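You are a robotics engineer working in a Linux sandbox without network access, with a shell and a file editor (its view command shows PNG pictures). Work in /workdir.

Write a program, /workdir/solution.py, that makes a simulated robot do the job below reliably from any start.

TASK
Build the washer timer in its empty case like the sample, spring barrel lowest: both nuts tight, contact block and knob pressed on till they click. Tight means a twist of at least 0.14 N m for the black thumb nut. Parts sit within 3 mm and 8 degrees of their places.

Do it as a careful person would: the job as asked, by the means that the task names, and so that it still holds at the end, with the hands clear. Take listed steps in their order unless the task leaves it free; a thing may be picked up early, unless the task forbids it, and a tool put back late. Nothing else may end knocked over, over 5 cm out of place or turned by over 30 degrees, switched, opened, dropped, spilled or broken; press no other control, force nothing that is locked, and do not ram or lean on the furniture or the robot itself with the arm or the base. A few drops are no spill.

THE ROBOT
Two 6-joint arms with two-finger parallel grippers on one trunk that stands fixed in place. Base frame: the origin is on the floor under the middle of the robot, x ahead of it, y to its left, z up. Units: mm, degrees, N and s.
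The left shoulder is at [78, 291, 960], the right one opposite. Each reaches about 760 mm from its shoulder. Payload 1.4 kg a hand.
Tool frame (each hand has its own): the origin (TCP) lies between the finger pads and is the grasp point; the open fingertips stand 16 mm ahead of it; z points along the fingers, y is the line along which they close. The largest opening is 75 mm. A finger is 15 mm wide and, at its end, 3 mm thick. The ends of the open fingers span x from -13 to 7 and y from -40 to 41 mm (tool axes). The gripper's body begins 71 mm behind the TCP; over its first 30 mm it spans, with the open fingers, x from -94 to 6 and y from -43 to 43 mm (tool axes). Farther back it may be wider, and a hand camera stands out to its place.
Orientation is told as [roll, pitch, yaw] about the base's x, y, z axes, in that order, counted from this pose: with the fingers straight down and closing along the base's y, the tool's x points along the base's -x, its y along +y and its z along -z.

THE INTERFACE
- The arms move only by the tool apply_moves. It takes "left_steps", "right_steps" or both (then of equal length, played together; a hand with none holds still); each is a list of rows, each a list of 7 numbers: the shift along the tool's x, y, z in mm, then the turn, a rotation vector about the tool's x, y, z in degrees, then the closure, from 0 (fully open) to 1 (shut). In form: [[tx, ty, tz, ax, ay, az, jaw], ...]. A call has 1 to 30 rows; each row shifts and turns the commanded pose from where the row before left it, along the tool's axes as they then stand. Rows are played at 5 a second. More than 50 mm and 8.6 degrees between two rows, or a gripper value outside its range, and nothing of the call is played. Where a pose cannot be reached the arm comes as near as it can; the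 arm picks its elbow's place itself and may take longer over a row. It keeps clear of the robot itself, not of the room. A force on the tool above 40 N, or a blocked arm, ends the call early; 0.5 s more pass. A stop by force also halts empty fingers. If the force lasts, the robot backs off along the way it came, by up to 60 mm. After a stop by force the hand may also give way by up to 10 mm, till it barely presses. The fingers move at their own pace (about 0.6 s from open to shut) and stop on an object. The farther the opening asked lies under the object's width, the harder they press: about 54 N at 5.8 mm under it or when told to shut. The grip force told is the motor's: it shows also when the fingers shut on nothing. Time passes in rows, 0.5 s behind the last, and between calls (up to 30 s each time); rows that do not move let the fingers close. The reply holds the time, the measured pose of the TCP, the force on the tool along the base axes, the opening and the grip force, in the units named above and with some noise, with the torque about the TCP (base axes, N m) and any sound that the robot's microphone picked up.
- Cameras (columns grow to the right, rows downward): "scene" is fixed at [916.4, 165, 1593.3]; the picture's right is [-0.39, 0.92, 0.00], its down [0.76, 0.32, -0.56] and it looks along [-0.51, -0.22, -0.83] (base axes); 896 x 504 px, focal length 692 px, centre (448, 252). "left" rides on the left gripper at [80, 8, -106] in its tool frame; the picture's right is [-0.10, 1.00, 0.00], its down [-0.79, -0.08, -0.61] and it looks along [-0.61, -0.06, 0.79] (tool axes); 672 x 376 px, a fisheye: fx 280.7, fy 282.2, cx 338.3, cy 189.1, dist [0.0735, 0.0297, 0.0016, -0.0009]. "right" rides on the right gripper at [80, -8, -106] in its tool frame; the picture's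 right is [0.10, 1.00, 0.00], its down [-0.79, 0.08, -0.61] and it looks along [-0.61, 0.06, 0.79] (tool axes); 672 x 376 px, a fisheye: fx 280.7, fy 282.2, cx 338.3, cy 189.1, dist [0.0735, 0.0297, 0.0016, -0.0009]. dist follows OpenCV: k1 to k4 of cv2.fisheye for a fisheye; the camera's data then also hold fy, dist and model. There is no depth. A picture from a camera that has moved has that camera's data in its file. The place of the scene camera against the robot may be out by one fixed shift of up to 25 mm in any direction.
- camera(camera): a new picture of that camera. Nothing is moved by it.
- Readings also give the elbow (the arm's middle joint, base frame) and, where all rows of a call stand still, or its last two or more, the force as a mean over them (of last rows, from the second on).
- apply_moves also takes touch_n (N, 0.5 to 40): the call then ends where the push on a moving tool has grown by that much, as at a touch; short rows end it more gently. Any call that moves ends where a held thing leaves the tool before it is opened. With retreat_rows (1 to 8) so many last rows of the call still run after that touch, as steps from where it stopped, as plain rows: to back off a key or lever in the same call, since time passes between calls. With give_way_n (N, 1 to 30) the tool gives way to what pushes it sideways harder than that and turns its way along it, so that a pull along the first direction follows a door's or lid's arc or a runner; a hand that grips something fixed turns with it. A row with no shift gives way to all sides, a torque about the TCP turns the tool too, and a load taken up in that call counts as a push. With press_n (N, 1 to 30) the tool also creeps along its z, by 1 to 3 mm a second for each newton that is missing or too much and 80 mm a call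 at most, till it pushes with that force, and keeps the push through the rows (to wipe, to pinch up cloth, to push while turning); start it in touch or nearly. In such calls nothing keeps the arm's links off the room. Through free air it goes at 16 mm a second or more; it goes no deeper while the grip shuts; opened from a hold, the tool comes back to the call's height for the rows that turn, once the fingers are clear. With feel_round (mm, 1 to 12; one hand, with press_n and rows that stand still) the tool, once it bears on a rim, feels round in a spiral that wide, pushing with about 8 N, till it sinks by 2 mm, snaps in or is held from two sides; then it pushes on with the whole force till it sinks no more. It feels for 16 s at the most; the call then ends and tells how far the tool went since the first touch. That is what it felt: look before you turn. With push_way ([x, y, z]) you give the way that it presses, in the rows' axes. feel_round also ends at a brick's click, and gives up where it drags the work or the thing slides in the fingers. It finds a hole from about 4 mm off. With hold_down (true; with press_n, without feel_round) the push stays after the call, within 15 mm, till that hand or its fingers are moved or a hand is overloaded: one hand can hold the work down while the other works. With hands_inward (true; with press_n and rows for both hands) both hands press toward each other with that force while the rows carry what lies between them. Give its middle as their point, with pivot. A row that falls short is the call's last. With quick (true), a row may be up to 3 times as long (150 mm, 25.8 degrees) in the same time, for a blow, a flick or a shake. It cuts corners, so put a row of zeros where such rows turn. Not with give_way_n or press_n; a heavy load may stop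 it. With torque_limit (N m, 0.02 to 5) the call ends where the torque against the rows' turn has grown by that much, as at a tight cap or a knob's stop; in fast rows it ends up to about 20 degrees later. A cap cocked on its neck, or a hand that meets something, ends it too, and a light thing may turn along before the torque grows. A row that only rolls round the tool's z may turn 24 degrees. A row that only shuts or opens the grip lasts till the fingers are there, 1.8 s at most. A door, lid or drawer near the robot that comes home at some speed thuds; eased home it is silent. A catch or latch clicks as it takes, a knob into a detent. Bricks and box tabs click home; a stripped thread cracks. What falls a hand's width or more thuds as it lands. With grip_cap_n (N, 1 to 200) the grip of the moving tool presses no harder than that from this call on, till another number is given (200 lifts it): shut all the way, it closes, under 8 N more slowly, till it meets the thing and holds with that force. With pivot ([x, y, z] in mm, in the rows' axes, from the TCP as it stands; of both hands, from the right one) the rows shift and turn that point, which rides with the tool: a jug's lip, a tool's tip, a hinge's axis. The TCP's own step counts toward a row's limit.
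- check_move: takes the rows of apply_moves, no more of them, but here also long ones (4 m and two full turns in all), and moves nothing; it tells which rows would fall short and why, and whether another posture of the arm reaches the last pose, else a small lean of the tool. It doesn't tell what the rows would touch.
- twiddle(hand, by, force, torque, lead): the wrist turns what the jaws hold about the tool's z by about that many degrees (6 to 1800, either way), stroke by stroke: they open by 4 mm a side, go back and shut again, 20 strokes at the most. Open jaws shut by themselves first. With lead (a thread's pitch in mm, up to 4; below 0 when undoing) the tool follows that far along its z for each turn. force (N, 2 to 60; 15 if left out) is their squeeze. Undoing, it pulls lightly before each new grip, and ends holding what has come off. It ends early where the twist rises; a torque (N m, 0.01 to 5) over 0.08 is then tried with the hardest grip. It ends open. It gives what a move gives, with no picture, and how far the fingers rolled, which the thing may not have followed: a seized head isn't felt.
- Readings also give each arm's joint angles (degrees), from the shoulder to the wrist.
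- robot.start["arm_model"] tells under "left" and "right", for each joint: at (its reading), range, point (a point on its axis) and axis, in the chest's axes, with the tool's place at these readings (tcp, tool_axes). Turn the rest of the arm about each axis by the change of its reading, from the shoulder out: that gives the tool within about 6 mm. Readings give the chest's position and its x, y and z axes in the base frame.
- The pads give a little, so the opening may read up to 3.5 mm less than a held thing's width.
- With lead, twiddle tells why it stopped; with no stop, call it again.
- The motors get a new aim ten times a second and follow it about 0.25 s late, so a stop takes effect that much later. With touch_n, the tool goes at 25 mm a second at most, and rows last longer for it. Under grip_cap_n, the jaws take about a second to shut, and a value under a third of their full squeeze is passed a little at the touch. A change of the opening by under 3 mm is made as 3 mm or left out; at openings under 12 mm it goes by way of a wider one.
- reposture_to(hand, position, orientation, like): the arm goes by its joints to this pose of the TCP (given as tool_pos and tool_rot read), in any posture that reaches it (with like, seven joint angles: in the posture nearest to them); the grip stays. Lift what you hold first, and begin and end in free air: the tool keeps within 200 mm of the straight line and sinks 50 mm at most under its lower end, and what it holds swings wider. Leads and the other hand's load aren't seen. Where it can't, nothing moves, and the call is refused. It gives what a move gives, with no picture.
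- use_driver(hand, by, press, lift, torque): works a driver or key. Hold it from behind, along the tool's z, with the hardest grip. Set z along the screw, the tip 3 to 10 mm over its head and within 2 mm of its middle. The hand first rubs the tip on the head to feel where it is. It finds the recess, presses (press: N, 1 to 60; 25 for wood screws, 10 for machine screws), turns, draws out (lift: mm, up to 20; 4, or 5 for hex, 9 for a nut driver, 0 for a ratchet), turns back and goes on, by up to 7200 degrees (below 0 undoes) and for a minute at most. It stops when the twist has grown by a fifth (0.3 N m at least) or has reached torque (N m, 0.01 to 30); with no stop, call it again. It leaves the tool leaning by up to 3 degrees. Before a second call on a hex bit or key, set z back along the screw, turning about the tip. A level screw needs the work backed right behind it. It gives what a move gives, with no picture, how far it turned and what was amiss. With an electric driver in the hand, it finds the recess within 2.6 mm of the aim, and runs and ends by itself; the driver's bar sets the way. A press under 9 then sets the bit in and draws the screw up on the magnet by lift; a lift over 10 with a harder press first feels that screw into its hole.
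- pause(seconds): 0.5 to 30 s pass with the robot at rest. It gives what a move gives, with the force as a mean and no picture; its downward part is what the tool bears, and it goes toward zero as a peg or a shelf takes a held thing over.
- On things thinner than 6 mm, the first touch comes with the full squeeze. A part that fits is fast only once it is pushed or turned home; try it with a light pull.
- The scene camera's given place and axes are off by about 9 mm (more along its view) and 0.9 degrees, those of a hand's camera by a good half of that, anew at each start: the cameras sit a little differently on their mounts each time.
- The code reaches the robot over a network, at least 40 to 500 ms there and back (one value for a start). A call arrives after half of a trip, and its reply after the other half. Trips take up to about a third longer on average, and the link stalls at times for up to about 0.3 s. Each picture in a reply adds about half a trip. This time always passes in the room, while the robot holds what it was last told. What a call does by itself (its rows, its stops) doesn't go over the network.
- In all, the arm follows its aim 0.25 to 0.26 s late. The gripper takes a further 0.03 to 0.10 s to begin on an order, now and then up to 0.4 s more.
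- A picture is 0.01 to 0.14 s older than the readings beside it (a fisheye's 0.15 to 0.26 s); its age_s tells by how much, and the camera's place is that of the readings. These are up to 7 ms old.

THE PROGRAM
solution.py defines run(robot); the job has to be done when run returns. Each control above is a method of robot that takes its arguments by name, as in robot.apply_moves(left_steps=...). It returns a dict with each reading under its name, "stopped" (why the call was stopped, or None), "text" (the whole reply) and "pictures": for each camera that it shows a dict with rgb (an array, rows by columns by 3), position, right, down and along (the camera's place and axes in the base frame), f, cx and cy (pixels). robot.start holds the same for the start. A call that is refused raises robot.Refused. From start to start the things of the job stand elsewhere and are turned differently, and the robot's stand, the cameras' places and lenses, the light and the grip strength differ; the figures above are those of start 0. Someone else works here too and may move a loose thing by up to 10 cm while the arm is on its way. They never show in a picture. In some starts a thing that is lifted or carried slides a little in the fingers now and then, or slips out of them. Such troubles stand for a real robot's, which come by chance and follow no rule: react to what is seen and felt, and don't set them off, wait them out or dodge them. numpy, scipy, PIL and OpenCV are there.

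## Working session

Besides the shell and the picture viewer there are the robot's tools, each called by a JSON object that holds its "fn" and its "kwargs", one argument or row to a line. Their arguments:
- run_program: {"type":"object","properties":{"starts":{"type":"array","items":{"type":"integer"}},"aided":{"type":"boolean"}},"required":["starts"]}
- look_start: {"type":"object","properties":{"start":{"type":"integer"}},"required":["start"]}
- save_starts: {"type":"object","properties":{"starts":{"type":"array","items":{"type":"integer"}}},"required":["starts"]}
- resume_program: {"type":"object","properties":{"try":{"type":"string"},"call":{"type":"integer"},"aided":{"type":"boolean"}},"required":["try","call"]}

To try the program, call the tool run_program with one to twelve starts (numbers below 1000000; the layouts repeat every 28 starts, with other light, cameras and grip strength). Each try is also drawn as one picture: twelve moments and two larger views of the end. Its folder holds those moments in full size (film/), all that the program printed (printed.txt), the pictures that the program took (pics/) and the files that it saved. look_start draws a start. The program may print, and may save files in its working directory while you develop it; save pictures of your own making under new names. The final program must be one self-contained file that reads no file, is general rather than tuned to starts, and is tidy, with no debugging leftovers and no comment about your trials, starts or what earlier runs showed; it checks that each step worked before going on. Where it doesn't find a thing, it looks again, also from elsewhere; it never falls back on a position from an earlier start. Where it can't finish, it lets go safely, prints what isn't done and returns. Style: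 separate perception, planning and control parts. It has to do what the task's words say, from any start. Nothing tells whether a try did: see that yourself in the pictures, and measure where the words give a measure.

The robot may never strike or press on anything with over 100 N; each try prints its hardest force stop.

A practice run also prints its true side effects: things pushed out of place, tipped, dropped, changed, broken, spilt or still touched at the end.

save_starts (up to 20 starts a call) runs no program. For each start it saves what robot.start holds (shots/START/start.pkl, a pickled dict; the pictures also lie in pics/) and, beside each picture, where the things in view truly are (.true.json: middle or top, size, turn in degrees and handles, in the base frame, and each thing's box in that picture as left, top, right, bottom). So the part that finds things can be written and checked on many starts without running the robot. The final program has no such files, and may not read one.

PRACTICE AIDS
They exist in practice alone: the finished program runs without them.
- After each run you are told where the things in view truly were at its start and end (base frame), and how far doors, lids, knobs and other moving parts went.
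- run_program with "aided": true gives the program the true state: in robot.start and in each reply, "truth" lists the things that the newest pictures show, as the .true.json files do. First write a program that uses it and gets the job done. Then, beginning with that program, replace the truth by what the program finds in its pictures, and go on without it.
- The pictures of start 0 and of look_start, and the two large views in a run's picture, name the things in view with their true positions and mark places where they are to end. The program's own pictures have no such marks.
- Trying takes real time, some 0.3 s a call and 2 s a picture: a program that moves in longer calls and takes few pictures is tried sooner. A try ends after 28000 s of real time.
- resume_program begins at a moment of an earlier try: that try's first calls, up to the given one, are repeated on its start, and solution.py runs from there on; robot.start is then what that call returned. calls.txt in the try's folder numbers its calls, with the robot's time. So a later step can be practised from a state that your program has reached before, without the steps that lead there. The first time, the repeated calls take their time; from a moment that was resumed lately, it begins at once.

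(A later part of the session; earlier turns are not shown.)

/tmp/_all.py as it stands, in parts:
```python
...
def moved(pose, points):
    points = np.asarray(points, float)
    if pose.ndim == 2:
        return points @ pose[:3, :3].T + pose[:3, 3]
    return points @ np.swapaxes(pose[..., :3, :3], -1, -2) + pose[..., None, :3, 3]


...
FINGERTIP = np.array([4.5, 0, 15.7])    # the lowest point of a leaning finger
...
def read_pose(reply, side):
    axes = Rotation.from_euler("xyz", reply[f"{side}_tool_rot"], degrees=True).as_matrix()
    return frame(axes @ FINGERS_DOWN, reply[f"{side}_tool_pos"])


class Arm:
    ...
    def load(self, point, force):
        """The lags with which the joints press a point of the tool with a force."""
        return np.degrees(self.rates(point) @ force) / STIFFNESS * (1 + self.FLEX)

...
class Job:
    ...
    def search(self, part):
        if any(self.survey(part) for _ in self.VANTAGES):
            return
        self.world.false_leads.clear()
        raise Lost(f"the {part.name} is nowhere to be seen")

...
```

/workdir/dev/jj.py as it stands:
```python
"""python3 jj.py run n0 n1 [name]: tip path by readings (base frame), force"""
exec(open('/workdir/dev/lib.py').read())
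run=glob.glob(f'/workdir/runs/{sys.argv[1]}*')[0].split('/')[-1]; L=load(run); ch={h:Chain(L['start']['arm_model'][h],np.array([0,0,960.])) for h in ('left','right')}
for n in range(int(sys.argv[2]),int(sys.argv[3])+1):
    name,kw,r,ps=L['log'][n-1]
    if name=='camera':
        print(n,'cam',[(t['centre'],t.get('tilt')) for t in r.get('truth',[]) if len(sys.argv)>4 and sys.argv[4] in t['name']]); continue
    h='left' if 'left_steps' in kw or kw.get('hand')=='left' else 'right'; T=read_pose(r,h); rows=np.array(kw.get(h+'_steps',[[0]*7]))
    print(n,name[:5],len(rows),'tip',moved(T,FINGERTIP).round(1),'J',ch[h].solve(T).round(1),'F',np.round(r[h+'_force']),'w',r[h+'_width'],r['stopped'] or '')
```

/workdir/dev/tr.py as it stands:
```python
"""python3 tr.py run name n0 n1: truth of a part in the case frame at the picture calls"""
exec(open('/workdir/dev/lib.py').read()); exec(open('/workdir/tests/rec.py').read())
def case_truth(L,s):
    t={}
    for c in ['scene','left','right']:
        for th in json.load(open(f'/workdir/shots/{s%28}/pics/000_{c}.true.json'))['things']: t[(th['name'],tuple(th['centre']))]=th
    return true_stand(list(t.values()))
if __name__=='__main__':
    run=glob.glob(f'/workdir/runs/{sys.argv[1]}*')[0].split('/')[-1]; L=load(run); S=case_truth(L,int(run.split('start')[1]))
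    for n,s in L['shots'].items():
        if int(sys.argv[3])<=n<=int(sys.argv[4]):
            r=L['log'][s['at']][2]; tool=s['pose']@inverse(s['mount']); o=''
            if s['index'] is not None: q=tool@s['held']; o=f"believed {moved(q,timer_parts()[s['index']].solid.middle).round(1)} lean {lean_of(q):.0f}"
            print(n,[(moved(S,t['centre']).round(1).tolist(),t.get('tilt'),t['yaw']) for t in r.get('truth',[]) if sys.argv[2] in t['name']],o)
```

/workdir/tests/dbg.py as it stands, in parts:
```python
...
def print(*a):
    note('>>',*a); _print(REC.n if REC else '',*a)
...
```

```bash
cd /workdir; sed -n '/checkpoint switch cam/,/nowhere/p' runs/027_start69/notes.txt | head -40 | cut -c1-190; cd dev; python3 jj.py 027_start69 143 160 cam;  python3 tr.py 027_start69 cam 140 170
```

```text
143|291 checkpoint switch cam
143|291 == switch cam left 4 [-19.0 96.0 0.0] 25/-80 [0.0 22.0 41.7] 25/-60 12.0
145|296      cam 0.63/562 s1 [-0.3 -0.2 -0.2]
145|296    sight 0.62 [0.0 1.0 0.0]
145|296    fit 1.00/82 sink 0.3 [0.2 -0.4 0.0] [-18.8 96.6 0.0] lean 0
147|298      cam 0.57/257 s1 [0.0 0.1 0.3]
147|298    fit 0.94/81 sink 0.3 [-0.7 -0.9 -0.4] [-18.9 96.4 0.0] lean 1
148|300   deepen 2.4
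150|302      cam 0.57/188 s3 [0.1 -0.1 0.3]
150|302    fit 0.79/81 sink 0.3 [-0.6 -0.1 -0.4] [-19.0 96.6 0.0] lean 0
150|302   at grip: ahead 0.2 aside 0.2 deep 0.7 open 36
152|305   shut 23.2 59.0
154|308   !! stopped in row 6 (left hand): the held thing left the tool; the commanded pose is now the measured one
154|308   short [1.1 7.9 -16.6 12.7 5.2 11.1]
154|308 >> the left arm did not get where it was sent
160|318      cam 0.80/1082 s1 [-0.1 0.7 -0.2]
162|321      cam 0.62/462 s1 [0.3 -0.1 -0.2]
164|325      cam 0.86/595 s0 [0.2 -0.1 -0.1]
166|328      cam 0.79/642 s3 [0.8 0.2 -0.6]
168|333      cam 0.70/756 s0 [-0.0 0.2 -0.1]
172|346      cam 0.79/1022 s3 [0.0 1.3 -0.6]
174|349      cam 0.77/950 s4 [-0.7 1.0 -0.4]
174|349 survey switc? conta[-57.0 116.0 6.0]0.52 top p[-107.0 -195.0 10.0]0.48 thumb[-147.0 -88.0 0.0]0.62 thumb[-127.0 141.0 0.0]0.48 knob[27.0 107.0 0.0]0.63
178|392      cam 0.79/842 s0 [-0.1 0.0 -0.3]
180|395      cam 0.71/521 s2 [0.4 -1.1 -0.1]
182|398      cam 0.76/208 s0 [-0.0 0.1 -0.1]
184|401      cam rejected 0.00/0 s0 [0.0 0.0 0.0]
186|406      cam 0.74/994 s0 [0.0 -0.0 0.1]
190|420      cam 0.84/930 s2 [-0.3 -0.5 -1.1]
192|422      cam 0.80/1046 s2 [-0.7 0.1 0.0]
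192|422 survey switc? conta[-57.0 116.0 6.0]0.51 top p[-106.0 -194.0 10.0]0.48 thumb[-127.0 141.0 0.0]0.68 thumb[-146.0 -87.0 0.0]0.65 knob[29.0 107.0 0.0]0.77
195|463   short [0.1 -1.5 3.3 -2.3 0.2 -0.1]
198|465      cam 0.75/845 s12 [-1.0 1.7 -1.3]
200|469      cam 0.62/359 s1 [0.5 -0.3 0.5]
202|472      cam 0.71/133 s0 [-0.1 0.1 -0.1]
204|475      cam rejected 0.43/21 s0 [0.0 0.0 0.0]
206|480      cam 0.80/875 s0 [-0.0 -0.0 0.0]
210|494      cam 0.76/965 s1 [-0.2 0.7 -0.3]
212|496      cam 0.78/1037 s1 [0.5 0.1 -0.2]
212|496 survey switc? conta[-57.0 116.0 6.0]0.55 top p[-107.0 -195.0 10.0]0.47 thumb[-127.0 141.0 0.0]0.63 thumb[-146.0 -87.0 0.0]0.61 knob[27.0 107.0 0.0]0.62
143 cam [([471.0, 127.0, 742.0], 0)]
144 apply 15 tip [470.6 127.3 794.7] J [ 20.8  33.  103.5  17.6  82.  -11.9] F [ 3. -1. -0.] w 36.5 
145 cam [([471.0, 127.0, 742.0], 0)]
146 apply 6 tip [467.5 123.6 753.7] J [ 21.4  38.2 105.7  10.4  81.9 -11.6] F [0. 0. 1.] w 36.5 
147 cam [([471.0, 127.0, 742.0], 0)]
148 apply 6 tip [467.9 123.3 744.1] J [ 21.4  39.6 106.1   8.6  82.  -11.5] F [ 1. -0.  1.] w 36.5 
149 apply 3 tip [467.6 123.4 740.6] J [ 21.4  40.1 106.1   8.1  81.9 -11.5] F [-0.  0.  4.] w 36.5 
150 cam [([471.0, 127.0, 742.0], 0)]
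151 apply 1 tip [468.5 122.7 740.7] J [ 21.4  40.1 106.2   7.8  81.9 -11.5] F [0. 0. 5.] w 23.8 
152 apply 1 tip [468.5 122.5 740.7] J [ 21.4  40.1 106.3   7.6  81.9 -11.5] F [-0.  2.  5.] w 23.2 
153 apply 6 tip [467.5 122.9 779.7] J [ 21.4  34.4 105.2  14.1  81.9 -11.4] F [-0.  0. -2.] w 23.2 
154 apply 11 tip [516.8  98.3 827.7] J [22.8 37.2 89.3 23.2 86.5 -2. ] F [-2.  1.  0.] w 0.0 stopped in row 6 (left hand): the held thing left the tool; the commanded pose is now the measured one
155 apply 1 tip [515.2 100.5 827.3] J [22.6 37.1 89.3 23.9 86.7 -1.5] F [-0.  0.  0.] w 54.2 
156 repos 1 tip [515.3 100.7 827.6] J [22.6 37.1 89.2 23.9 86.8 -1.5] F [0. 1. 1.] w 54.2 
157 apply 6 tip [512.8  95.4 872.5] J [23.2 33.7 84.1 32.3 86.7 -1.4] F [ 0.  1. -2.] w 54.2 
158 apply 5 tip [512.2  95.8 898.7] J [23.2 32.3 80.2 37.5 86.7 -1.5] F [ 1.  1. -2.] w 54.2 
159 apply 14 tip [530.  108.9 850.2] J [20.8 62.1 35.6 71.3 90.3 15.8] F [-6.  2. -0.] w 75.1 
160 cam [([458.0, 147.0, 751.0], 90)]
143 [([-19.1, 97.3, 4.0], 0, -46.0)] 
145 [([-19.1, 97.3, 4.0], 0, -46.0)] 
147 [([-19.1, 97.3, 4.0], 0, -46.0)] 
150 [([-19.1, 97.3, 4.0], 0, -46.0)] 
160 [([-14.2, 120.7, 13.0], 90, 45.0)] 
162 [([-14.2, 120.7, 13.0], 90, 45.0)] 
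164 [([-14.2, 120.7, 13.0], 90, 45.0)] 
166 [([-14.2, 120.7, 13.0], 90, 45.0)] 
168 [([-14.2, 120.7, 13.0], 90, 45.0)] 
```

```bash
cd /workdir; grep -E "^(34[5-9]|3[5-7][0-9])\|" runs/027_start82/notes.txt | cut -c1-170 | head -60; cd dev; python3 tr.py 027_start82 nut 345 375 | cut -c1-200
```

```text
347|684   stroke [0.6 0.1 -0.9] 18.5 [2.8 4.3 -0.0] at -101 M [0.07, -0.03, 0.4] 52.0
350|689      cam 0.74/604 s7 [-0.5 0.0 0.1]
350|689   check 0.64/71 height 0.1 lean 1 0.6 0.6 0.2 0.1 0.1
351|691 checkpoint thumb nut
351|691 == thumb nut right 10 [-143.0 308.0 -3.0] -30/30 [0.0 60.0 56.7] -30/40 12.0
353|700      cam 0.73/452 s1 [-0.3 0.4 -0.0]
353|700    sight 0.01 [-6.0 4.0 0.0]
353|700    sight 0.46 [64.0 11.0 0.0]
353|700    fit 0.74/77 sink 0.6 [0.2 1.0 0.0] [-78.7 320.0 -3.0] lean 0
353|700 >> the thumb nut lies elsewhere
354|702 == thumb nut right 3 [-78.7 320.0 -3.0] 10/70 [0.0 60.0 56.7] 10/-10 12.0
356|706      cam rejected 0.61/36 s0 [0.0 0.0 0.0]
356|706    sight 0.39 [0.0 -1.0 0.0]
356|706    fit 0.79/73 sink 1.0 [0.1 0.2 0.0] [-78.7 319.2 -3.0] lean 0
358|708      cam rejected 0.64/38 s0 [0.0 0.0 0.0]
358|708    fit 0.34/71 sink 1.0 [1.2 -0.2 0.2] [-77.6 320.0 -2.9] lean 0
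360|711      cam rejected 0.63/38 s3 [0.0 0.0 0.0]
360|711    fit 0.08/71 sink 1.0 [-2.1 -1.7 0.4] [-80.6 320.0 -3.0] lean 0
360|711 >> the thumb nut has shifted
361|712 == thumb nut right 3 [-78.7 319.2 -3.0] 10/70 [0.0 60.0 56.7] 10/-10 12.0
363|715      cam rejected 0.59/37 s0 [0.0 0.0 0.0]
363|715    sight 0.33 [0.0 0.0 0.0]
363|715    sight 0.33 [0.0 0.0 0.0]
363|715    fit 0.67/73 sink 1.0 [0.4 0.6 0.0] [-78.3 319.8 -3.0] lean 0
365|717      cam rejected 0.61/38 s0 [0.0 0.0 0.0]
365|717    fit 0.26/72 sink 1.0 [0.3 -1.1 -0.0] [-78.3 319.9 -3.0] lean 0
367|719      cam rejected 0.65/38 s3 [0.0 0.0 0.0]
367|719    fit 0.11/71 sink 1.0 [-2.4 -2.1 0.3] [-82.0 319.4 -3.0] lean 0
367|719 >> the thumb nut has shifted
368|721 == thumb nut right 3 [-78.3 319.8 -3.0] 10/70 [0.0 60.0 56.7] 10/-10 12.0
370|724      cam 0.68/38 s0 [-0.4 -0.1 0.0]
370|724    sight 0.33 [0.0 0.0 0.0]
370|724    sight 0.33 [0.0 0.0 0.0]
370|724    fit 0.70/73 sink 0.5 [-0.1 0.1 -0.0] [-78.3 319.9 -3.0] lean 0
372|726      cam rejected 0.63/38 s3 [0.0 0.0 0.0]
372|726    fit 0.20/71 sink 0.6 [1.1 -0.9 -0.0] [-77.7 320.4 -3.0] lean 0
372|726 >> the thumb nut has shifted
373|728 == thumb nut right 3 [-78.3 319.9 -3.0] 10/70 [0.0 60.0 56.7] 10/-10 12.0
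375|731      cam rejected 0.61/37 s0 [0.0 0.0 0.0]
375|731    sight 0.32 [0.0 -1.0 0.0]
375|731    sight 0.32 [-0.0 -1.0 0.0]
375|731    fit 0.69/73 sink 0.5 [-0.8 0.7 0.0] [-79.2 319.6 -3.0] lean 0
377|733      cam rejected 0.57/38 s0 [0.0 0.0 0.0]
377|733    fit 0.21/72 sink 0.6 [0.9 -0.9 -0.3] [-78.9 320.0 -3.0] lean 0
377|733 >> the thumb nut has shifted
378|735 == thumb nut right 3 [-79.2 319.6 -3.0] 10/70 [0.0 60.0 56.7] 10/-10 12.0
350 [([-146.1, 309.3, 3.0], 0, -99.0), ([-2.1, -59.7, 63.0], 0, 88.0)] 
353 [([-80.1, 319.3, 3.0], 0, -133.0), ([-2.1, -59.7, 63.0], 0, 88.0)] 
356 [([-80.1, 319.3, 3.0], 0, -133.0), ([-2.1, -59.7, 63.0], 0, 88.0)] 
358 [([-80.1, 319.3, 3.0], 0, -133.0), ([-2.1, -59.7, 63.0], 0, 88.0)] 
360 [([-80.1, 319.3, 3.0], 0, -133.0), ([-2.1, -59.7, 63.0], 0, 88.0)] 
363 [([-80.1, 319.3, 3.0], 0, -133.0), ([-2.1, -59.7, 63.0], 0, 88.0)] 
365 [([-80.1, 319.3, 3.0], 0, -133.0), ([-2.1, -59.7, 63.0], 0, 88.0)] 
367 [([-80.1, 319.3, 3.0], 0, -133.0), ([-2.1, -59.7, 63.0], 0, 88.0)] 
370 [([-80.1, 319.3, 3.0], 0, -133.0), ([-2.1, -59.7, 63.0], 0, 88.0)] 
372 [([-80.1, 319.3, 3.0], 0, -133.0), ([-2.1, -59.7, 63.0], 0, 88.0)] 
375 [([-80.1, 319.3, 3.0], 0, -133.0), ([-2.1, -59.7, 63.0], 0, 88.0)] 
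```

```bash
cd /workdir; for r in runs/0*; do [ -f $r/notes.txt ] && awk -v r=$r '/== /{p=$0} /left the tool/{print r, substr(p,1,40), "|", $1}' $r/notes.txt; done; ls runs | cut -c1-3 | sort | uniq -c | tr '\n' ' '; grep -c "slid" runs/02[5-7]*/notes.txt | head -0
```

```text
runs/025_start41 585|1233 == thumb nut left 4 [-147.0 -87 | 633|1315
runs/025_start43 151|534 == white gear left 6 [27.0 424.5 | 160|547
runs/025_start50 418|1007 == thumb nut left 3 [-116.0 41. | 522|1269
runs/025_start50 418|1007 == thumb nut left 3 [-116.0 41. | 534|1300
runs/025_start50 418|1007 == thumb nut left 3 [-116.0 41. | 541|1315
runs/026_start56 331|752 == thumb nut right 5 [-122.0 -5. | 500|1051
runs/026_start56 513|1071 == thumb nut right 5 [-56.0 -10 | 729|1450
runs/026_start62 561|1188 == thumb nut left 3 [65.6 107.2 | 677|1430
runs/026_start66 119|249 == brass gear right 3 [-48.0 167 | 129|268
runs/026_start66 421|866 == thumb nut right 3 [-108.0 173 | 536|1104
runs/027_start68 335|794 == thumb nut right 4 [-156.0 -14 | 466|1099
runs/027_start69 143|291 == switch cam left 4 [-19.0 96.0 | 154|308
runs/027_start81 272|580 == thumb nut left 4 [61.0 285.0  | 416|879
runs/027_start81 433|917 == thumb nut left 3 [-72.0 68.0  | 537|1148
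runs/027_start81 433|917 == thumb nut left 3 [-72.0 68.0  | 545|1163
runs/027_start81 433|917 == thumb nut left 3 [-72.0 68.0  | 573|1221
runs/027_start83 124|280 == brass gear left 4 [-17.0 345. | 134|295
runs/027_start83 268|591 == top plate right 8 [-106.1 -19 | 277|620
runs/027_start89 35|112 == spring barrel left 4 [-75.0 38 | 46|130
runs/027_start89 269|577 == top plate left 5 [-10.0 130.0 | 279|596
      1 003       1 004       4 005       2 006       1 007       1 008       1 009       1 010       1 011       1 012       1 013       1 014       1 015       1 016       1 017       2 018       1 019       1 020       6 021       1 022       1 023      12 024      12 025      12 026      12 027 
```

```bash
cd /workdir/dev; python3 show.py 027_start82 356 358 360 372 --part 9 --half 60 --scale 3 --cols 4; cat show.py
```

```text
"""python3 show.py run n1 n2 ... [--part k] [--half 70] [--scale 4]: overlay of the models on the logged pictures"""
exec(open('/workdir/dev/lib.py').read())
import argparse
ap=argparse.ArgumentParser(); ap.add_argument('run'); ap.add_argument('n',type=int,nargs='+'); ap.add_argument('--part',type=int,default=None)
ap.add_argument('--half',type=int,default=70); ap.add_argument('--scale',type=float,default=3); ap.add_argument('--cols',type=int,default=3); ap.add_argument('--full',action='store_true'); ap.add_argument('--plain',action='store_true')
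a=ap.parse_args()
run=glob.glob(f'/workdir/runs/{a.run}*')[0].split('/')[-1]
L=load(run); P=timer_parts(); ims=[]
for n in a.n:
    s=L['shots'][n]; name,kw,r,ps=L['log'][s['at']]
    pic=picture_of(list(ps.values())[0]); pic.pose=s['pose']
    tool=pic.pose@inverse(s['mount'])
    poses=list(s['parts'])
    if s['index'] is not None: poses[s['index']]=tool@s['held']
    k=a.part if a.part is not None else s['index']
    bodies=FURNITURE+[(p.solid,q) for p,q in zip(P,poses) if q is not None]
    c=pic.pixels(moved(poses[k],P[k].solid.middle)) if k is not None else pic.pixels(moved(tool,FINGERTIP))
    box=None if a.full else (c[0]-a.half,c[1]-a.half,c[0]+a.half,c[1]+a.half)
    pic.hide_hand(s['mount'],s['opening'])
    im=draw(pic,[],a.scale,box)
    if not a.plain:
        o=outline_of(pic,(CASE,BENCH),HERE,bodies); im=draw(pic,pic.pixels(o.points),a.scale,box,im,(0,255,255))
        for p,q in zip(P,poses):
            if q is not None:
                o=outline_of(pic,[p.solid],q,HOUSINGS+bodies,tops_only=True)
                if len(o.points): im=draw(pic,pic.pixels(moved(q,o.points)),a.scale,box,im,(255,0,0))
    ims.append(label(im,n))
sheet(ims,a.cols)
```

View /workdir/v/a.png

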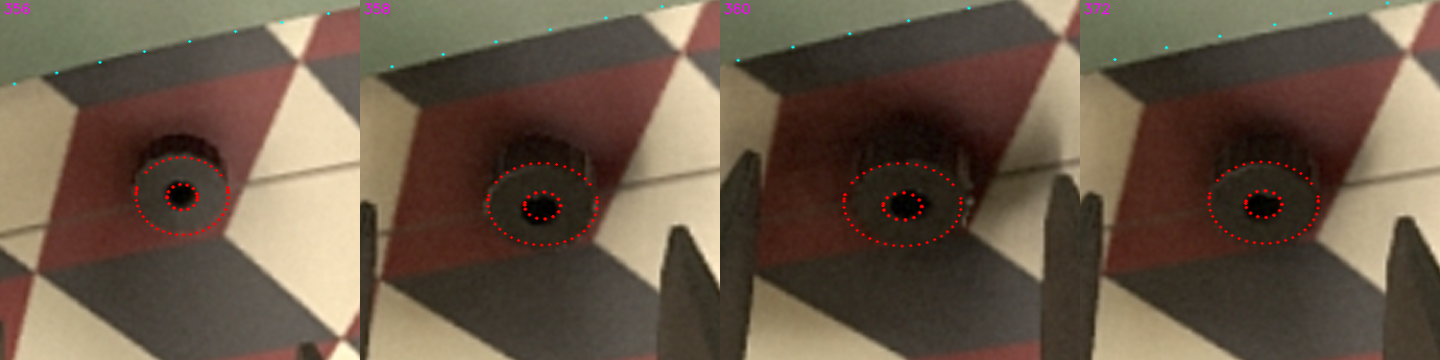

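```bash
cd /workdir/dev; cat > dr.py <<'EOF'
exec(open('/workdir/dev/tr.py').read().split("if __name__")[0])
import re
for d in sorted(sum((glob.glob(f'/workdir/runs/{a}*') for a in sys.argv[1:]),[])):
    notes=open(d+'/notes.txt').read().split('\n'); L=None; cur=None
    for k,l in enumerate(notes):
        m=re.match(r'(\d+)\|\d+ == (.*?) (left|right|PULL) \S+ (\[.*?\])',l)
        if m: cur=m
        if 'left the tool' in l and not any('stroke' in x for x in notes[k:k+3]):
            run=d.split('/')[-1]; L=L or load(run); S=case_truth(L,int(run.split('start')[1])); n=int(l.split('|')[0]); r=L['log'][n-1][2]
            tip=moved(S@read_pose(r,cur[3]),FINGERTIP); after=None
            for e in L['log'][n:n+40]:
                ts=[t for t in e[2].get('truth',[]) if cur[2] in t['name']]
                if e[0]=='camera' and ts: after=[(moved(S,t['centre']).round().tolist(),t.get('tilt')) for t in ts]; break
            print(run,n,cur[2],'from',cur[4],re.search(r'row \d+',l)[0],'of',len(L['log'][n-1][1].get(cur[3]+'_steps',[])),'tip',tip.round(),'->',after)
EOF
python3 dr.py 02; cd ..; grep -E "^(4[6-9][0-9]|50[0-5])\|" runs/027_start68/notes.txt | grep -v "cam " | cut -c1-150 | head -50; cd dev; python3 tr.py 027_start68 nut 480 505 | cut -c1-150
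```

```text
461|1087   stroke [-1.4 -0.3 -2.1] 18.2 [0.0 -1.9 0.2] at -82 M [0.22, 0.0, 0.64] 57.2
466|1099   !! stopped in row 10 (right hand): the held thing left the tool; the commanded pose is now the measured one
466|1099   stroke [-3.0 -0.7 -1.9] 18.5 [2.8 2.8 15.5] at -82 M [-0.02, 0.02, 0.01] 43.5
471|1106   check 0.80/71 height -0.3 lean 0 0.8 0.8 0.2 0.0 0.1
472|1110   deepen 2.9
475|1116   stroke [-0.1 1.2 -1.1] 18.8 [0.9 -7.1 0.2] at -82 M [0.16, -0.05, 0.61] 57.3
479|1121   check 0.86/69 height -0.1 lean 0 0.8 0.9 0.1 0.1 0.1
480|1125 checkpoint thumb nut
480|1125 == thumb nut right 3 [-96.0 300.0 -3.0] 15/40 [0.0 60.0 56.7] 15/-10 12.0
482|1131    sight 0.20 [0.0 -3.0 0.0]
482|1131    sight 0.20 [0.0 -3.0 0.0]
482|1131    fit 0.84/71 sink 0.6 [0.6 -1.1 -0.0] [-95.4 295.9 -3.0] lean 13
482|1131 >> the thumb nut lies elsewhere
483|1134   short [-0.0 -0.5 3.4 -2.1 -0.1 -0.2]
485|1136 == thumb nut right 6 [-95.4 295.9 -3.0] 10/29 [-140.0 200.0 0.0] 10/10 12.0
486|1143   short [-0.0 0.2 2.8 -2.0 0.1 0.4]
489|1146    sight 0.21 [-2.0 2.0 0.0]
489|1146    sight 0.21 [-2.0 2.0 0.0]
489|1146    fit 0.83/71 sink 0.6 [1.2 -1.2 0.1] [-96.2 296.6 -2.9] lean 13
489|1146 >> the thumb nut lies elsewhere
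490|1149 == thumb nut right 6 [-96.2 296.6 -3.0] 10/39 [-140.0 200.0 0.0] 10/10 12.0
492|1155    sight 0.23 [-0.0 1.0 0.0]
492|1155    sight 0.23 [-0.0 1.0 0.0]
492|1155    fit 0.77/71 sink 0.5 [0.4 -1.4 -0.2] [-95.9 296.2 -3.2] lean 13
492|1155 >> the thumb nut lies elsewhere
493|1158 == thumb nut right 6 [-95.9 296.2 -3.0] 10/38 [-140.0 200.0 0.0] 10/10 12.0
495|1165    sight 0.20 [-1.0 1.0 0.0]
495|1165    sight 0.20 [-1.0 1.0 0.0]
495|1165    fit 0.72/71 sink 0.5 [0.4 -1.4 -0.0] [-96.5 295.8 -3.0] lean 12
495|1165 >> the thumb nut lies elsewhere
496|1168   short [-0.0 -0.5 3.1 -1.7 -0.2 -0.1]
498|1171 == thumb nut right 6 [-96.5 295.8 -3.0] 10/37 [-40.0 210.0 0.0] 10/10 12.0
500|1177    sight 0.18 [-1.0 1.0 0.0]
500|1177    sight 0.18 [-1.0 1.0 0.0]
500|1177    fit 0.80/71 sink 0.5 [0.9 -1.1 -0.2] [-96.6 295.7 -3.2] lean 13
500|1177 >> the thumb nut lies elsewhere
501|1180 == thumb nut right 6 [-96.6 295.7 -3.0] 10/36 [-140.0 200.0 0.0] 10/10 12.0
503|1186    sight 0.16 [-1.0 1.0 0.0]
503|1186    sight 0.16 [-1.0 1.0 0.0]
503|1186    fit 0.67/71 sink 0.4 [1.1 -0.7 -0.2] [-96.4 296.0 -3.2] lean 12
504|1190   short [-0.0 -0.2 2.6 -1.3 0.2 -0.3]
482 [([-0.7, -59.6, 63.0], 0, -139.0), ([-96.2, 296.0, 4.0], 17, -65.0)] 
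489 [([-0.7, -59.6, 63.0], 0, -139.0), ([-96.2, 296.0, 4.0], 17, -65.0)] 
492 [([-0.7, -59.6, 63.0], 0, -139.0), ([-96.2, 296.0, 4.0], 17, -65.0)] 
495 [([-0.7, -59.6, 63.0], 0, -139.0), ([-96.2, 296.0, 4.0], 17, -65.0)] 
500 [([-0.7, -59.6, 63.0], 0, -139.0), ([-96.2, 296.0, 4.0], 17, -65.0)] 
503 [([-0.7, -59.6, 63.0], 0, -139.0), ([-96.2, 296.0, 4.0], 17, -65.0)] Traceback (most recent call last):
  File "/workdir/dev/dr.py", line 4, in <module>
    notes=open(d+'/notes.txt').read().split('\n'); L=None; cur=None
          ~~~~^^^^^^^^^^^^^^^^
FileNotFoundError: [Errno 2] No such file or directory: '/workdir/runs/020_start0/notes.txt'
```

```bash
cd /workdir; sed -n '/checkpoint knob/,$p' runs/027_start89/notes.txt | grep -vE "cam |steady|hover" | cut -c1-150 | head -90; cd dev; python3 tr.py 027_start89 knob 728 790 | cut -c1-120
```

```text
725|1431 checkpoint knob
725|1431 == knob left 7 [-73.0 335.0 -3.0] 30/-100 [0.0 22.0 58.8] 30/-40 12.0
727|1437    sight 0.43 [1.0 -1.0 0.0]
727|1437    fit 0.66/94 sink 0.4 [-0.5 -2.2 0.1] [-72.5 331.8 -2.9] lean 0
729|1440    fit 0.27/96 sink 0.4 [-1.0 -0.6 -0.1] [-72.8 331.3 -3.0] lean 0
731|1442    fit 0.28/86 sink 0.4 [0.1 -5.7 -0.7] [-73.0 325.1 -3.0] lean 0
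731|1442   at grip: ahead 8.8 aside -0.3 deep 2.2 open 64
734|1445    fit 0.20/106 sink 0.4 [2.0 2.1 -0.2] [-71.6 326.9 -3.0] lean 0
734|1445 >> the knob has shifted
735|1447 == knob left 7 [-72.5 331.8 -2.9] 30/-100 [0.0 22.0 58.8] 30/-40 12.0
737|1450    sight 0.36 [1.0 2.0 0.0]
737|1450    fit 0.62/93 sink 0.4 [-0.4 -2.2 -0.0] [-71.8 331.7 -2.9] lean 0
739|1452    fit 0.27/91 sink 0.4 [0.1 -4.3 -1.2] [-71.8 326.7 -3.0] lean 0
741|1454    fit 0.23/84 sink 0.3 [-1.3 -1.2 -0.7] [-72.9 325.4 -3.0] lean 0
741|1454 >> the knob has shifted
742|1456 == knob left 7 [-71.8 331.7 -2.9] 30/-100 [0.0 22.0 58.8] 30/-40 12.0
744|1459    sight 0.53 [0.0 2.0 0.0]
744|1459    fit 0.74/98 sink 0.5 [-0.7 -2.0 0.0] [-72.5 331.6 -2.9] lean 0
746|1461    fit 0.22/91 sink 0.4 [-0.7 -5.4 -0.7] [-73.2 326.0 -3.0] lean 0
746|1461 >> the knob has shifted
747|1463 == knob left 7 [-72.5 331.6 -2.9] 30/-100 [0.0 22.0 58.8] 30/-40 12.0
749|1466    sight 0.36 [1.0 2.0 0.0]
749|1466    fit 0.60/95 sink 0.4 [-0.6 -1.9 -0.0] [-72.0 331.8 -2.9] lean 0
751|1468    fit 0.31/98 sink 0.4 [-0.8 0.3 -0.5] [-72.4 331.6 -3.0] lean 0
753|1470    fit 0.23/87 sink 0.4 [-0.1 -5.3 -0.8] [-72.9 325.7 -3.0] lean 0
753|1470 >> the knob has shifted
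754|1472 == knob left 7 [-72.0 331.8 -2.9] 30/-100 [0.0 22.0 58.8] 30/-40 12.0
756|1475    sight 0.54 [0.0 2.0 0.0]
756|1475    fit 0.73/101 sink 0.4 [-0.2 -2.0 0.0] [-72.2 331.8 -2.9] lean 0
758|1477    fit 0.26/87 sink 0.4 [-0.4 -5.0 -0.6] [-72.4 326.1 -3.0] lean 0
760|1480    fit 0.19/88 sink 0.3 [3.5 1.3 -0.9] [-69.1 327.0 -3.0] lean 0
760|1480 >> the knob has shifted
761|1482 == knob left 7 [-72.2 331.8 -2.9] 30/-100 [0.0 22.0 58.8] 30/-40 12.0
763|1484    sight 0.46 [0.0 2.0 0.0]
763|1484    fit 0.66/99 sink 0.4 [-0.3 -2.1 -0.0] [-72.6 331.7 -2.9] lean 0
765|1486    fit 0.30/90 sink 0.4 [0.6 -4.1 -0.8] [-72.4 326.6 -3.0] lean 0
767|1489    fit 0.31/89 sink 0.3 [0.4 -0.7 -0.8] [-72.3 325.2 -3.0] lean 0
767|1489   at grip: ahead 1.6 aside 0.5 deep 0.2 open 64
769|1493   shut 30.6 54.7
772|1500    held 0.39/90 [-0.2 -0.2 -2.4 -0.0 3.2 -0.0]
774|1502    held 0.34/88 [0.1 -0.1 0.1 0.0 0.1 -0.0]
776|1506   peck [0.6 -1.7 -0.2 -1.1 0.1 2.5] [0.2 0.7 0.0]
779|1510    held 0.37/89 [-0.0 -0.0 -0.0 0.0 0.1 -0.0]
781|1514   peck [-0.4 0.1 -0.9 1.2 -0.4 -3.2] [0.3 0.5 0.0]
784|1518    held 0.36/89 [0.0 0.0 0.0 0.0 0.0 0.0]
786|1522   peck [-1.4 0.6 -1.2 -1.2 0.6 3.0] [0.1 0.5 0.0]
789|1525    held 0.32/89 [-0.0 -0.0 -0.0 0.0 0.0 -0.0]
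791|1530   peck [1.1 -0.3 -0.9 1.0 -0.5 -2.9] [0.3 0.5 0.0]
794|1533    held 0.33/90 [0.0 -0.0 0.0 0.0 0.0 -0.0]
796|1537   peck [-2.5 1.7 -1.1 0.8 0.3 -0.3] [0.6 -0.7 0.0]
799|1541    held 0.35/88 [-0.0 -0.0 -0.0 -0.0 0.1 -0.0]
801|1545   peck [-0.4 -1.2 -0.8 -1.0 0.5 1.0] [0.1 0.4 0.0]
804|1548    held 0.33/86 [-0.0 -0.0 0.0 -0.0 0.0 -0.0]
806|1553   peck [1.6 0.9 -0.8 0.3 0.2 1.1] [0.4 -0.2 0.0]
809|1556    held 0.35/85 [0.0 -0.0 0.0 0.0 -0.0 -0.0]
811|1560   peck [0.3 0.5 -1.0 1.4 -0.6 -3.5] [0.6 0.1 0.0]
814|1563    held 0.38/86 [-0.0 0.0 0.0 0.0 0.0 0.0]
816|1568   peck [2.5 -0.6 -0.5 -1.0 0.6 2.9] [-0.4 0.5 0.0]
819|1571    held 0.40/88 [-0.0 0.0 0.0 0.0 -0.0 0.0]
821|1575   peck [-3.4 0.3 -1.3 -0.3 0.3 0.2] [0.6 -0.4 0.0]
824|1578    held 0.36/87 [-0.0 -0.0 -0.0 -0.0 0.1 -0.0]
826|1583   peck [3.2 1.2 -0.7 2.0 -0.5 -1.9] [0.0 0.1 0.0]
829|1586    held 0.36/88 [0.0 -0.0 0.0 0.0 -0.0 -0.0]
831|1590   peck [-2.6 -1.7 -0.3 -2.2 1.3 3.7] [0.4 -0.1 0.0]
834|1593    held 0.33/89 [-0.0 0.0 -0.0 0.0 -0.0 0.0]
836|1598   peck [1.3 -1.4 -0.8 -1.1 0.4 3.5] [0.4 -0.2 0.0]
839|1601    held 0.35/89 [-0.0 -0.0 -0.0 -0.0 0.0 -0.0]
841|1605   peck [-1.1 1.2 -1.2 1.7 -0.7 -3.8] [0.5 0.1 0.0]
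842|1607 >> the knob does not go on
844|1612    held 0.24/91 [-0.3 0.0 -1.2 0.0 2.1 -0.0]
846|1616   lowered [-0.9 1.4 -1.0 -0.1 0.1 0.4]
849|1621 == knob left 7 [-70.7 332.4 -3.0] 30/0 [0.0 22.0 58.8] 30/-90 12.0
851|1628    sight 0.43 [0.0 8.0 0.0]
851|1628    fit 0.73/101 sink 0.5 [1.8 -0.0 0.1] [-68.9 340.3 -2.9] lean 0
853|1630    fit 0.63/109 sink 0.5 [0.8 -0.2 -0.6] [-68.4 340.6 -2.9] lean 0
855|1633    fit 0.63/92 sink 0.5 [0.1 -1.0 -0.3] [-68.4 340.2 -2.9] lean 0
855|1633   at grip: ahead 0.0 aside -0.9 deep -0.5 open 64
857|1637   shut 30.8 54.2
860|1644    held 0.25/78 [0.5 0.1 -1.4 -0.0 0.4 0.0]
862|1646    held 0.34/84 [0.2 -0.2 0.3 0.0 0.1 -0.0]
863|1650   peck [0.3 -0.7 -8.1 0.0 -0.1 -0.0] [0.3 0.1 0.0]
864|1651   press 4.0 [1.6 -0.2 -0.5 0.3 -0.4 -0.4] [0.2, 0.6, 5.9]
865|1652   press 8.0 [3.2 -0.2 -0.3 0.4 -0.7 -0.6] [1.0, 0.1, 11.2]
866|1653   press 12.0 [4.2 -0.2 -0.6 0.4 -0.8 -0.5] [-0.5, 1.8, 15.3]
867|1655   !! heard: snap
867|1655   press 16.0 [4.6 0.1 -1.3 0.5 -0.9 -0.6] [-0.3, 0.6, 19.0]
868|1656   eased [0.6 0.3 -1.6 0.3 -0.4 -0.4] [-0.2, 0.1, 6.2]
871|1660   check 0.57/102 height 0.6 lean 1 0.6 0.6 0.1 0.1
872|1667 >> the timer is built
872|1667 END pics 190
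729 [([-72.2, 332.8, 6.0], 0, 140.0)] 
731 [([-72.2, 332.8, 6.0], 0, 140.0)] 
734 [([-72.2, 332.8, 6.0], 0, 140.0)] 
737 [([-72.2, 332.8, 6.0], 0, 140.0)] 
739 [([-72.2, 332.8, 6.0], 0, 140.0)] 
741 [([-72.2, 332.8, 6.0], 0, 140.0)] 
744 [([-72.2, 332.8, 6.0], 0, 140.0)] 
746 [([-72.2, 332.8, 6.0], 0, 140.0)] 
749 [([-72.2, 332.8, 6.0], 0, 140.0)] 
751 [([-72.2, 332.8, 6.0], 0, 140.0)] 
753 [([-72.2, 332.8, 6.0], 0, 140.0)] 
756 [([-72.2, 332.8, 6.0], 0, 140.0)] 
758 [([-72.2, 332.8, 6.0], 0, 140.0)] 
760 [([-72.2, 332.8, 6.0], 0, 140.0)] 
763 [([-72.2, 332.8, 6.0], 0, 140.0)] 
765 [([-72.2, 332.8, 6.0], 0, 140.0)] 
767 [([-72.2, 332.8, 6.0], 0, 140.0)] 
772 [([-5.7, 31.6, 103.0], 0, -159.0)] believed [  0.4  25.6 103.5] lean 0
774 [([-5.0, 30.9, 82.0], 3, -160.0)] believed [ 0.6 24.5 81.5] lean 0
779 [([-8.5, 28.7, 81.0], 3, -160.0)] believed [-2.  22.6 80.2] lean 1
784 [([-5.7, 31.6, 83.0], 3, -159.0)] believed [-0.1 25.5 81.2] lean 0
789 [([-7.8, 29.5, 81.0], 3, -160.0)] believed [-1.5 23.6 79.9] lean 0
```

```bash
cd /workdir && cp -r src bak/src_i && wc -l src/*.py && cat src/70_job.py
```

```text
   224 src/10_geometry.py
   213 src/15_things.py
   269 src/20_tracking.py
   311 src/25_finding.py
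   159 src/30_kinematics.py
   338 src/35_planning.py
   253 src/50_arm.py
   442 src/60_hand.py
   211 src/70_job.py
  2420 total
# ======================================================================================
# The job
# ======================================================================================

class Job:
    """Decides what is done next, and by which hand."""
    LOOKOUTS = np.array([(40, 0, 0), (-50, 110, 0), (-50, 230, 0), (-50, 350, 0), (-100, 0, 0), (-70, -100, 0),
                         PLATE_AT])
    VANTAGES = ((230, 0), (200, 35), (280, -35))    # distance, and swing off the line from the shoulder

    def __init__(self, robot):
        self.robot, self.world = robot, World()
        self.hands = {side: Hand(robot, side, self.world) for side in ("left", "right")}
        self.surveys = 0

    # -- the hands

    def models(self):
        return {side: hand.arm.model for side, hand in self.hands.items()}

    def park(self, but=None):
        for hand in self.hands.values():
            if hand is not but:
                hand.park()

    def ready(self, side):
        """The hand of that side, calibrated, with the other one out of its way."""
        hand = self.hands[side]
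        self.park(but=hand)
        if not hand.calibrated:
            hand.calibrate()
        return hand

    def nearest_side(self, point):
        return min(self.hands, key=lambda side: length(self.models()[side].shoulder_at - point))

    def persist(self, attempts, step, *arguments):
        """Repeats a step until it tells that it is through."""
        for _ in range(attempts):
            try:
                for hand in self.hands.values():
                    if hand.part is not None:
                        hand.release()
                if step(*arguments):
                    return True
            except Trouble as trouble:
                print(trouble)
        return False

    def wind_up(self):
        """Leaves the hands empty and clear of the work."""
        for hand in self.hands.values():
            for step in [hand.release, hand.set_down_here] * (hand.part is not None) + [hand.park] * 2:
                try:
                    step()
                except Trouble as trouble:
                    print(trouble)

    # -- finding things

    def overviews(self):
        """Pictures of the whole table: the scene camera's, then those of the hands."""
        self.park()
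        yield Picture(self.robot.camera(camera="scene")["pictures"]["scene"])
        for hand in self.hands.values():
            self.park(but=hand)
            yield hand.overview()

    def find_case(self):
        """Finds the case and tells the arms where they stand."""
        for picture in self.overviews():
            base = find_case(picture)
            picture.pose = base @ picture.told
            to_camera = adjoint(inverse(picture.pose))
            fit = search_camera(picture, to_camera @ spread((4, 4, 20), (1, 1, 1.5)) @ to_camera.T, FURNITURE)
            if fit.support > 0.45:
                self.world.base = base
                for hand in self.hands.values():
                    hand.arm.model = ArmModel(hand.arm.chain, base)
                return True
        return False

    def survey(self, wanted):
        """Looks the whole workplace over with the hands' cameras, each time from other places."""
        pictures, (distance, swing) = [], self.VANTAGES[self.surveys % len(self.VANTAGES)]
        self.surveys += 1
        for target in sorted(self.LOOKOUTS, key=self.nearest_side):
            hand = self.ready(self.nearest_side(target))
            hand.arm.choose_opening(FULL_OPENING)
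            try:
                hand.go_to_view(target, distance, 65, swing)
            except Trouble as trouble:
                print(trouble)
            pictures.append(hand.look())
        self.world.survey(pictures, wanted)
        note("survey", *(f"{p.name[:5]}" + ("?" if p.pose is None else f"{p.pose[:3, 3].round()}{p.score:.2f}") for p in self.world.parts if not p.mounted))  #DBG
        return wanted.pose is not None

    def search(self, part):
        if any(self.survey(part) for _ in self.VANTAGES):
            return
        self.world.false_leads.clear()
        raise Lost(f"the {part.name} is nowhere to be seen")

    def check_seat(self, hand, part):
        """Looks if a part sits where it belongs; one that does not gets the pose in which it is seen."""
        most = 7 if part.fastening == "thread" else 2.2
        height = hand.height_of(part)
        if height is None or height > most:
            hand.go_to_view(part.seat[:3, 3], 160, 45)
            height = hand.height_of(part)
        part.pose = None if height is None else raised(part.seat, max(height, 0))
        part.mounted = height is not None and height < most and (part.fastening != "click" or hand.arm.clicked)

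    # -- moving the parts

    def plan(self, part, failed, later=None):
        """The next move for a part, planned for calibrated arms."""
        if part.pose is None:
            self.search(part)
        while True:
            move = plan_move(part, self.models(), Relief(self.world.bodies(part), part), failed, later)
            fresh = [side for side in ([move.side] if move else self.hands) if not self.hands[side].calibrated]
            if fresh:
                self.ready(fresh[0])
            elif move:
                return move
            else:
                self.ready(self.nearest_side(part.pose[:3, 3])).inspect(part, part.pose)
                raise Trouble(f"no hand can take the {part.name}")

    def make_move(self, part, move, failed):
        """Carries out a pull or a transfer; one that goes wrong is added to the failed ones."""
        hand, at_seat = self.ready(move.side), False
        if isinstance(move, Pull): note(f"== {part.name} PULL {move.side} {move.cost:.0f}", part.pose[:3, 3], desc(move.hook), move.way)  #DBG
        else: note(f"== {part.name} {move.side} {move.cost:.0f}", move.start[:3, 3], desc(move.start @ move.grip), move.end[:3, 3], desc(move.end @ move.grip), move.room)  #DBG
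        try:
            if isinstance(move, Pull):
                failed.append(move)
                hand.pull(part, move)
            elif move.final:
                hand.take(part, move)
                hand.bring_over(move.end)
                at_seat = True
                hand.build_in(move.end)
            else:
                hand.take(part, move)
                hand.put_down(move.end)
        except Trouble as trouble:
            print(trouble)
            at_seat &= not hand.holds()
            if isinstance(trouble, Lost):
                part.pose = None
            elif not isinstance(trouble, Moved) and isinstance(move, Transfer):
                failed.append(move)
            hand.release()
        if at_seat:
            self.check_seat(hand, part)

    def move_clear(self, part, failed):
        """Moves a loose part that the parts before it would hem in; tells whether it is clear."""
        later = Relief(self.world.bodies_before(part), part)
        if part.pose is not None and not is_hemmed_in(part, self.models(), later):
            return True
        self.make_move(part, self.plan(part, failed, later), failed)
        return False

    def tighten(self, nut):
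        strokes = plan_strokes(nut, self.models(), Relief(self.world.bodies(nut), nut))
        if strokes is None:
            raise Trouble("no hand can turn the thumb nut")
        hand = self.ready(strokes.side)
        note("strokes", strokes.side, desc(strokes.grip), strokes.first, strokes.last)  #DBG
        try:
            hand.screw_down(nut, strokes)
        except Trouble:
            hand.release()
            self.check_seat(hand, nut)
            raise
        nut.pose = nut.seat

    def advance(self, part, failed):
        """Takes a part one move further; tells whether it is built in for good."""
        if not part.mounted:
            self.make_move(part, self.plan(part, failed), failed)
        if part.mounted and part.fastening == "thread":
            self.tighten(part)
        return part.mounted

    def build(self):
        if self.world.base is None and not self.persist(2, self.find_case):
            return
        for number, part in enumerate(self.world.parts):
            if ONLY == ['survey']: return self.survey(part)  #DBG
            if part.done or ONLY and not any(name in part.name for name in ONLY): continue  #DBG
            checkpoint(self, part.name)  #DBG
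            if part.kind == "plate":
                self.persist(1, self.survey, part)
                for waiting in self.world.parts[number + 1:]:
                    self.persist(7, self.move_clear, waiting, [])
            part.done = self.persist(14, self.advance, part, [])
            if not part.done:
                return


def run(robot):
    job = Job(robot)
    job.build()
    job.wind_up()
    undone = [part.name for part in job.world.parts if not part.done]
    print("not done: " + ", ".join(undone) if undone else "the timer is built")
```

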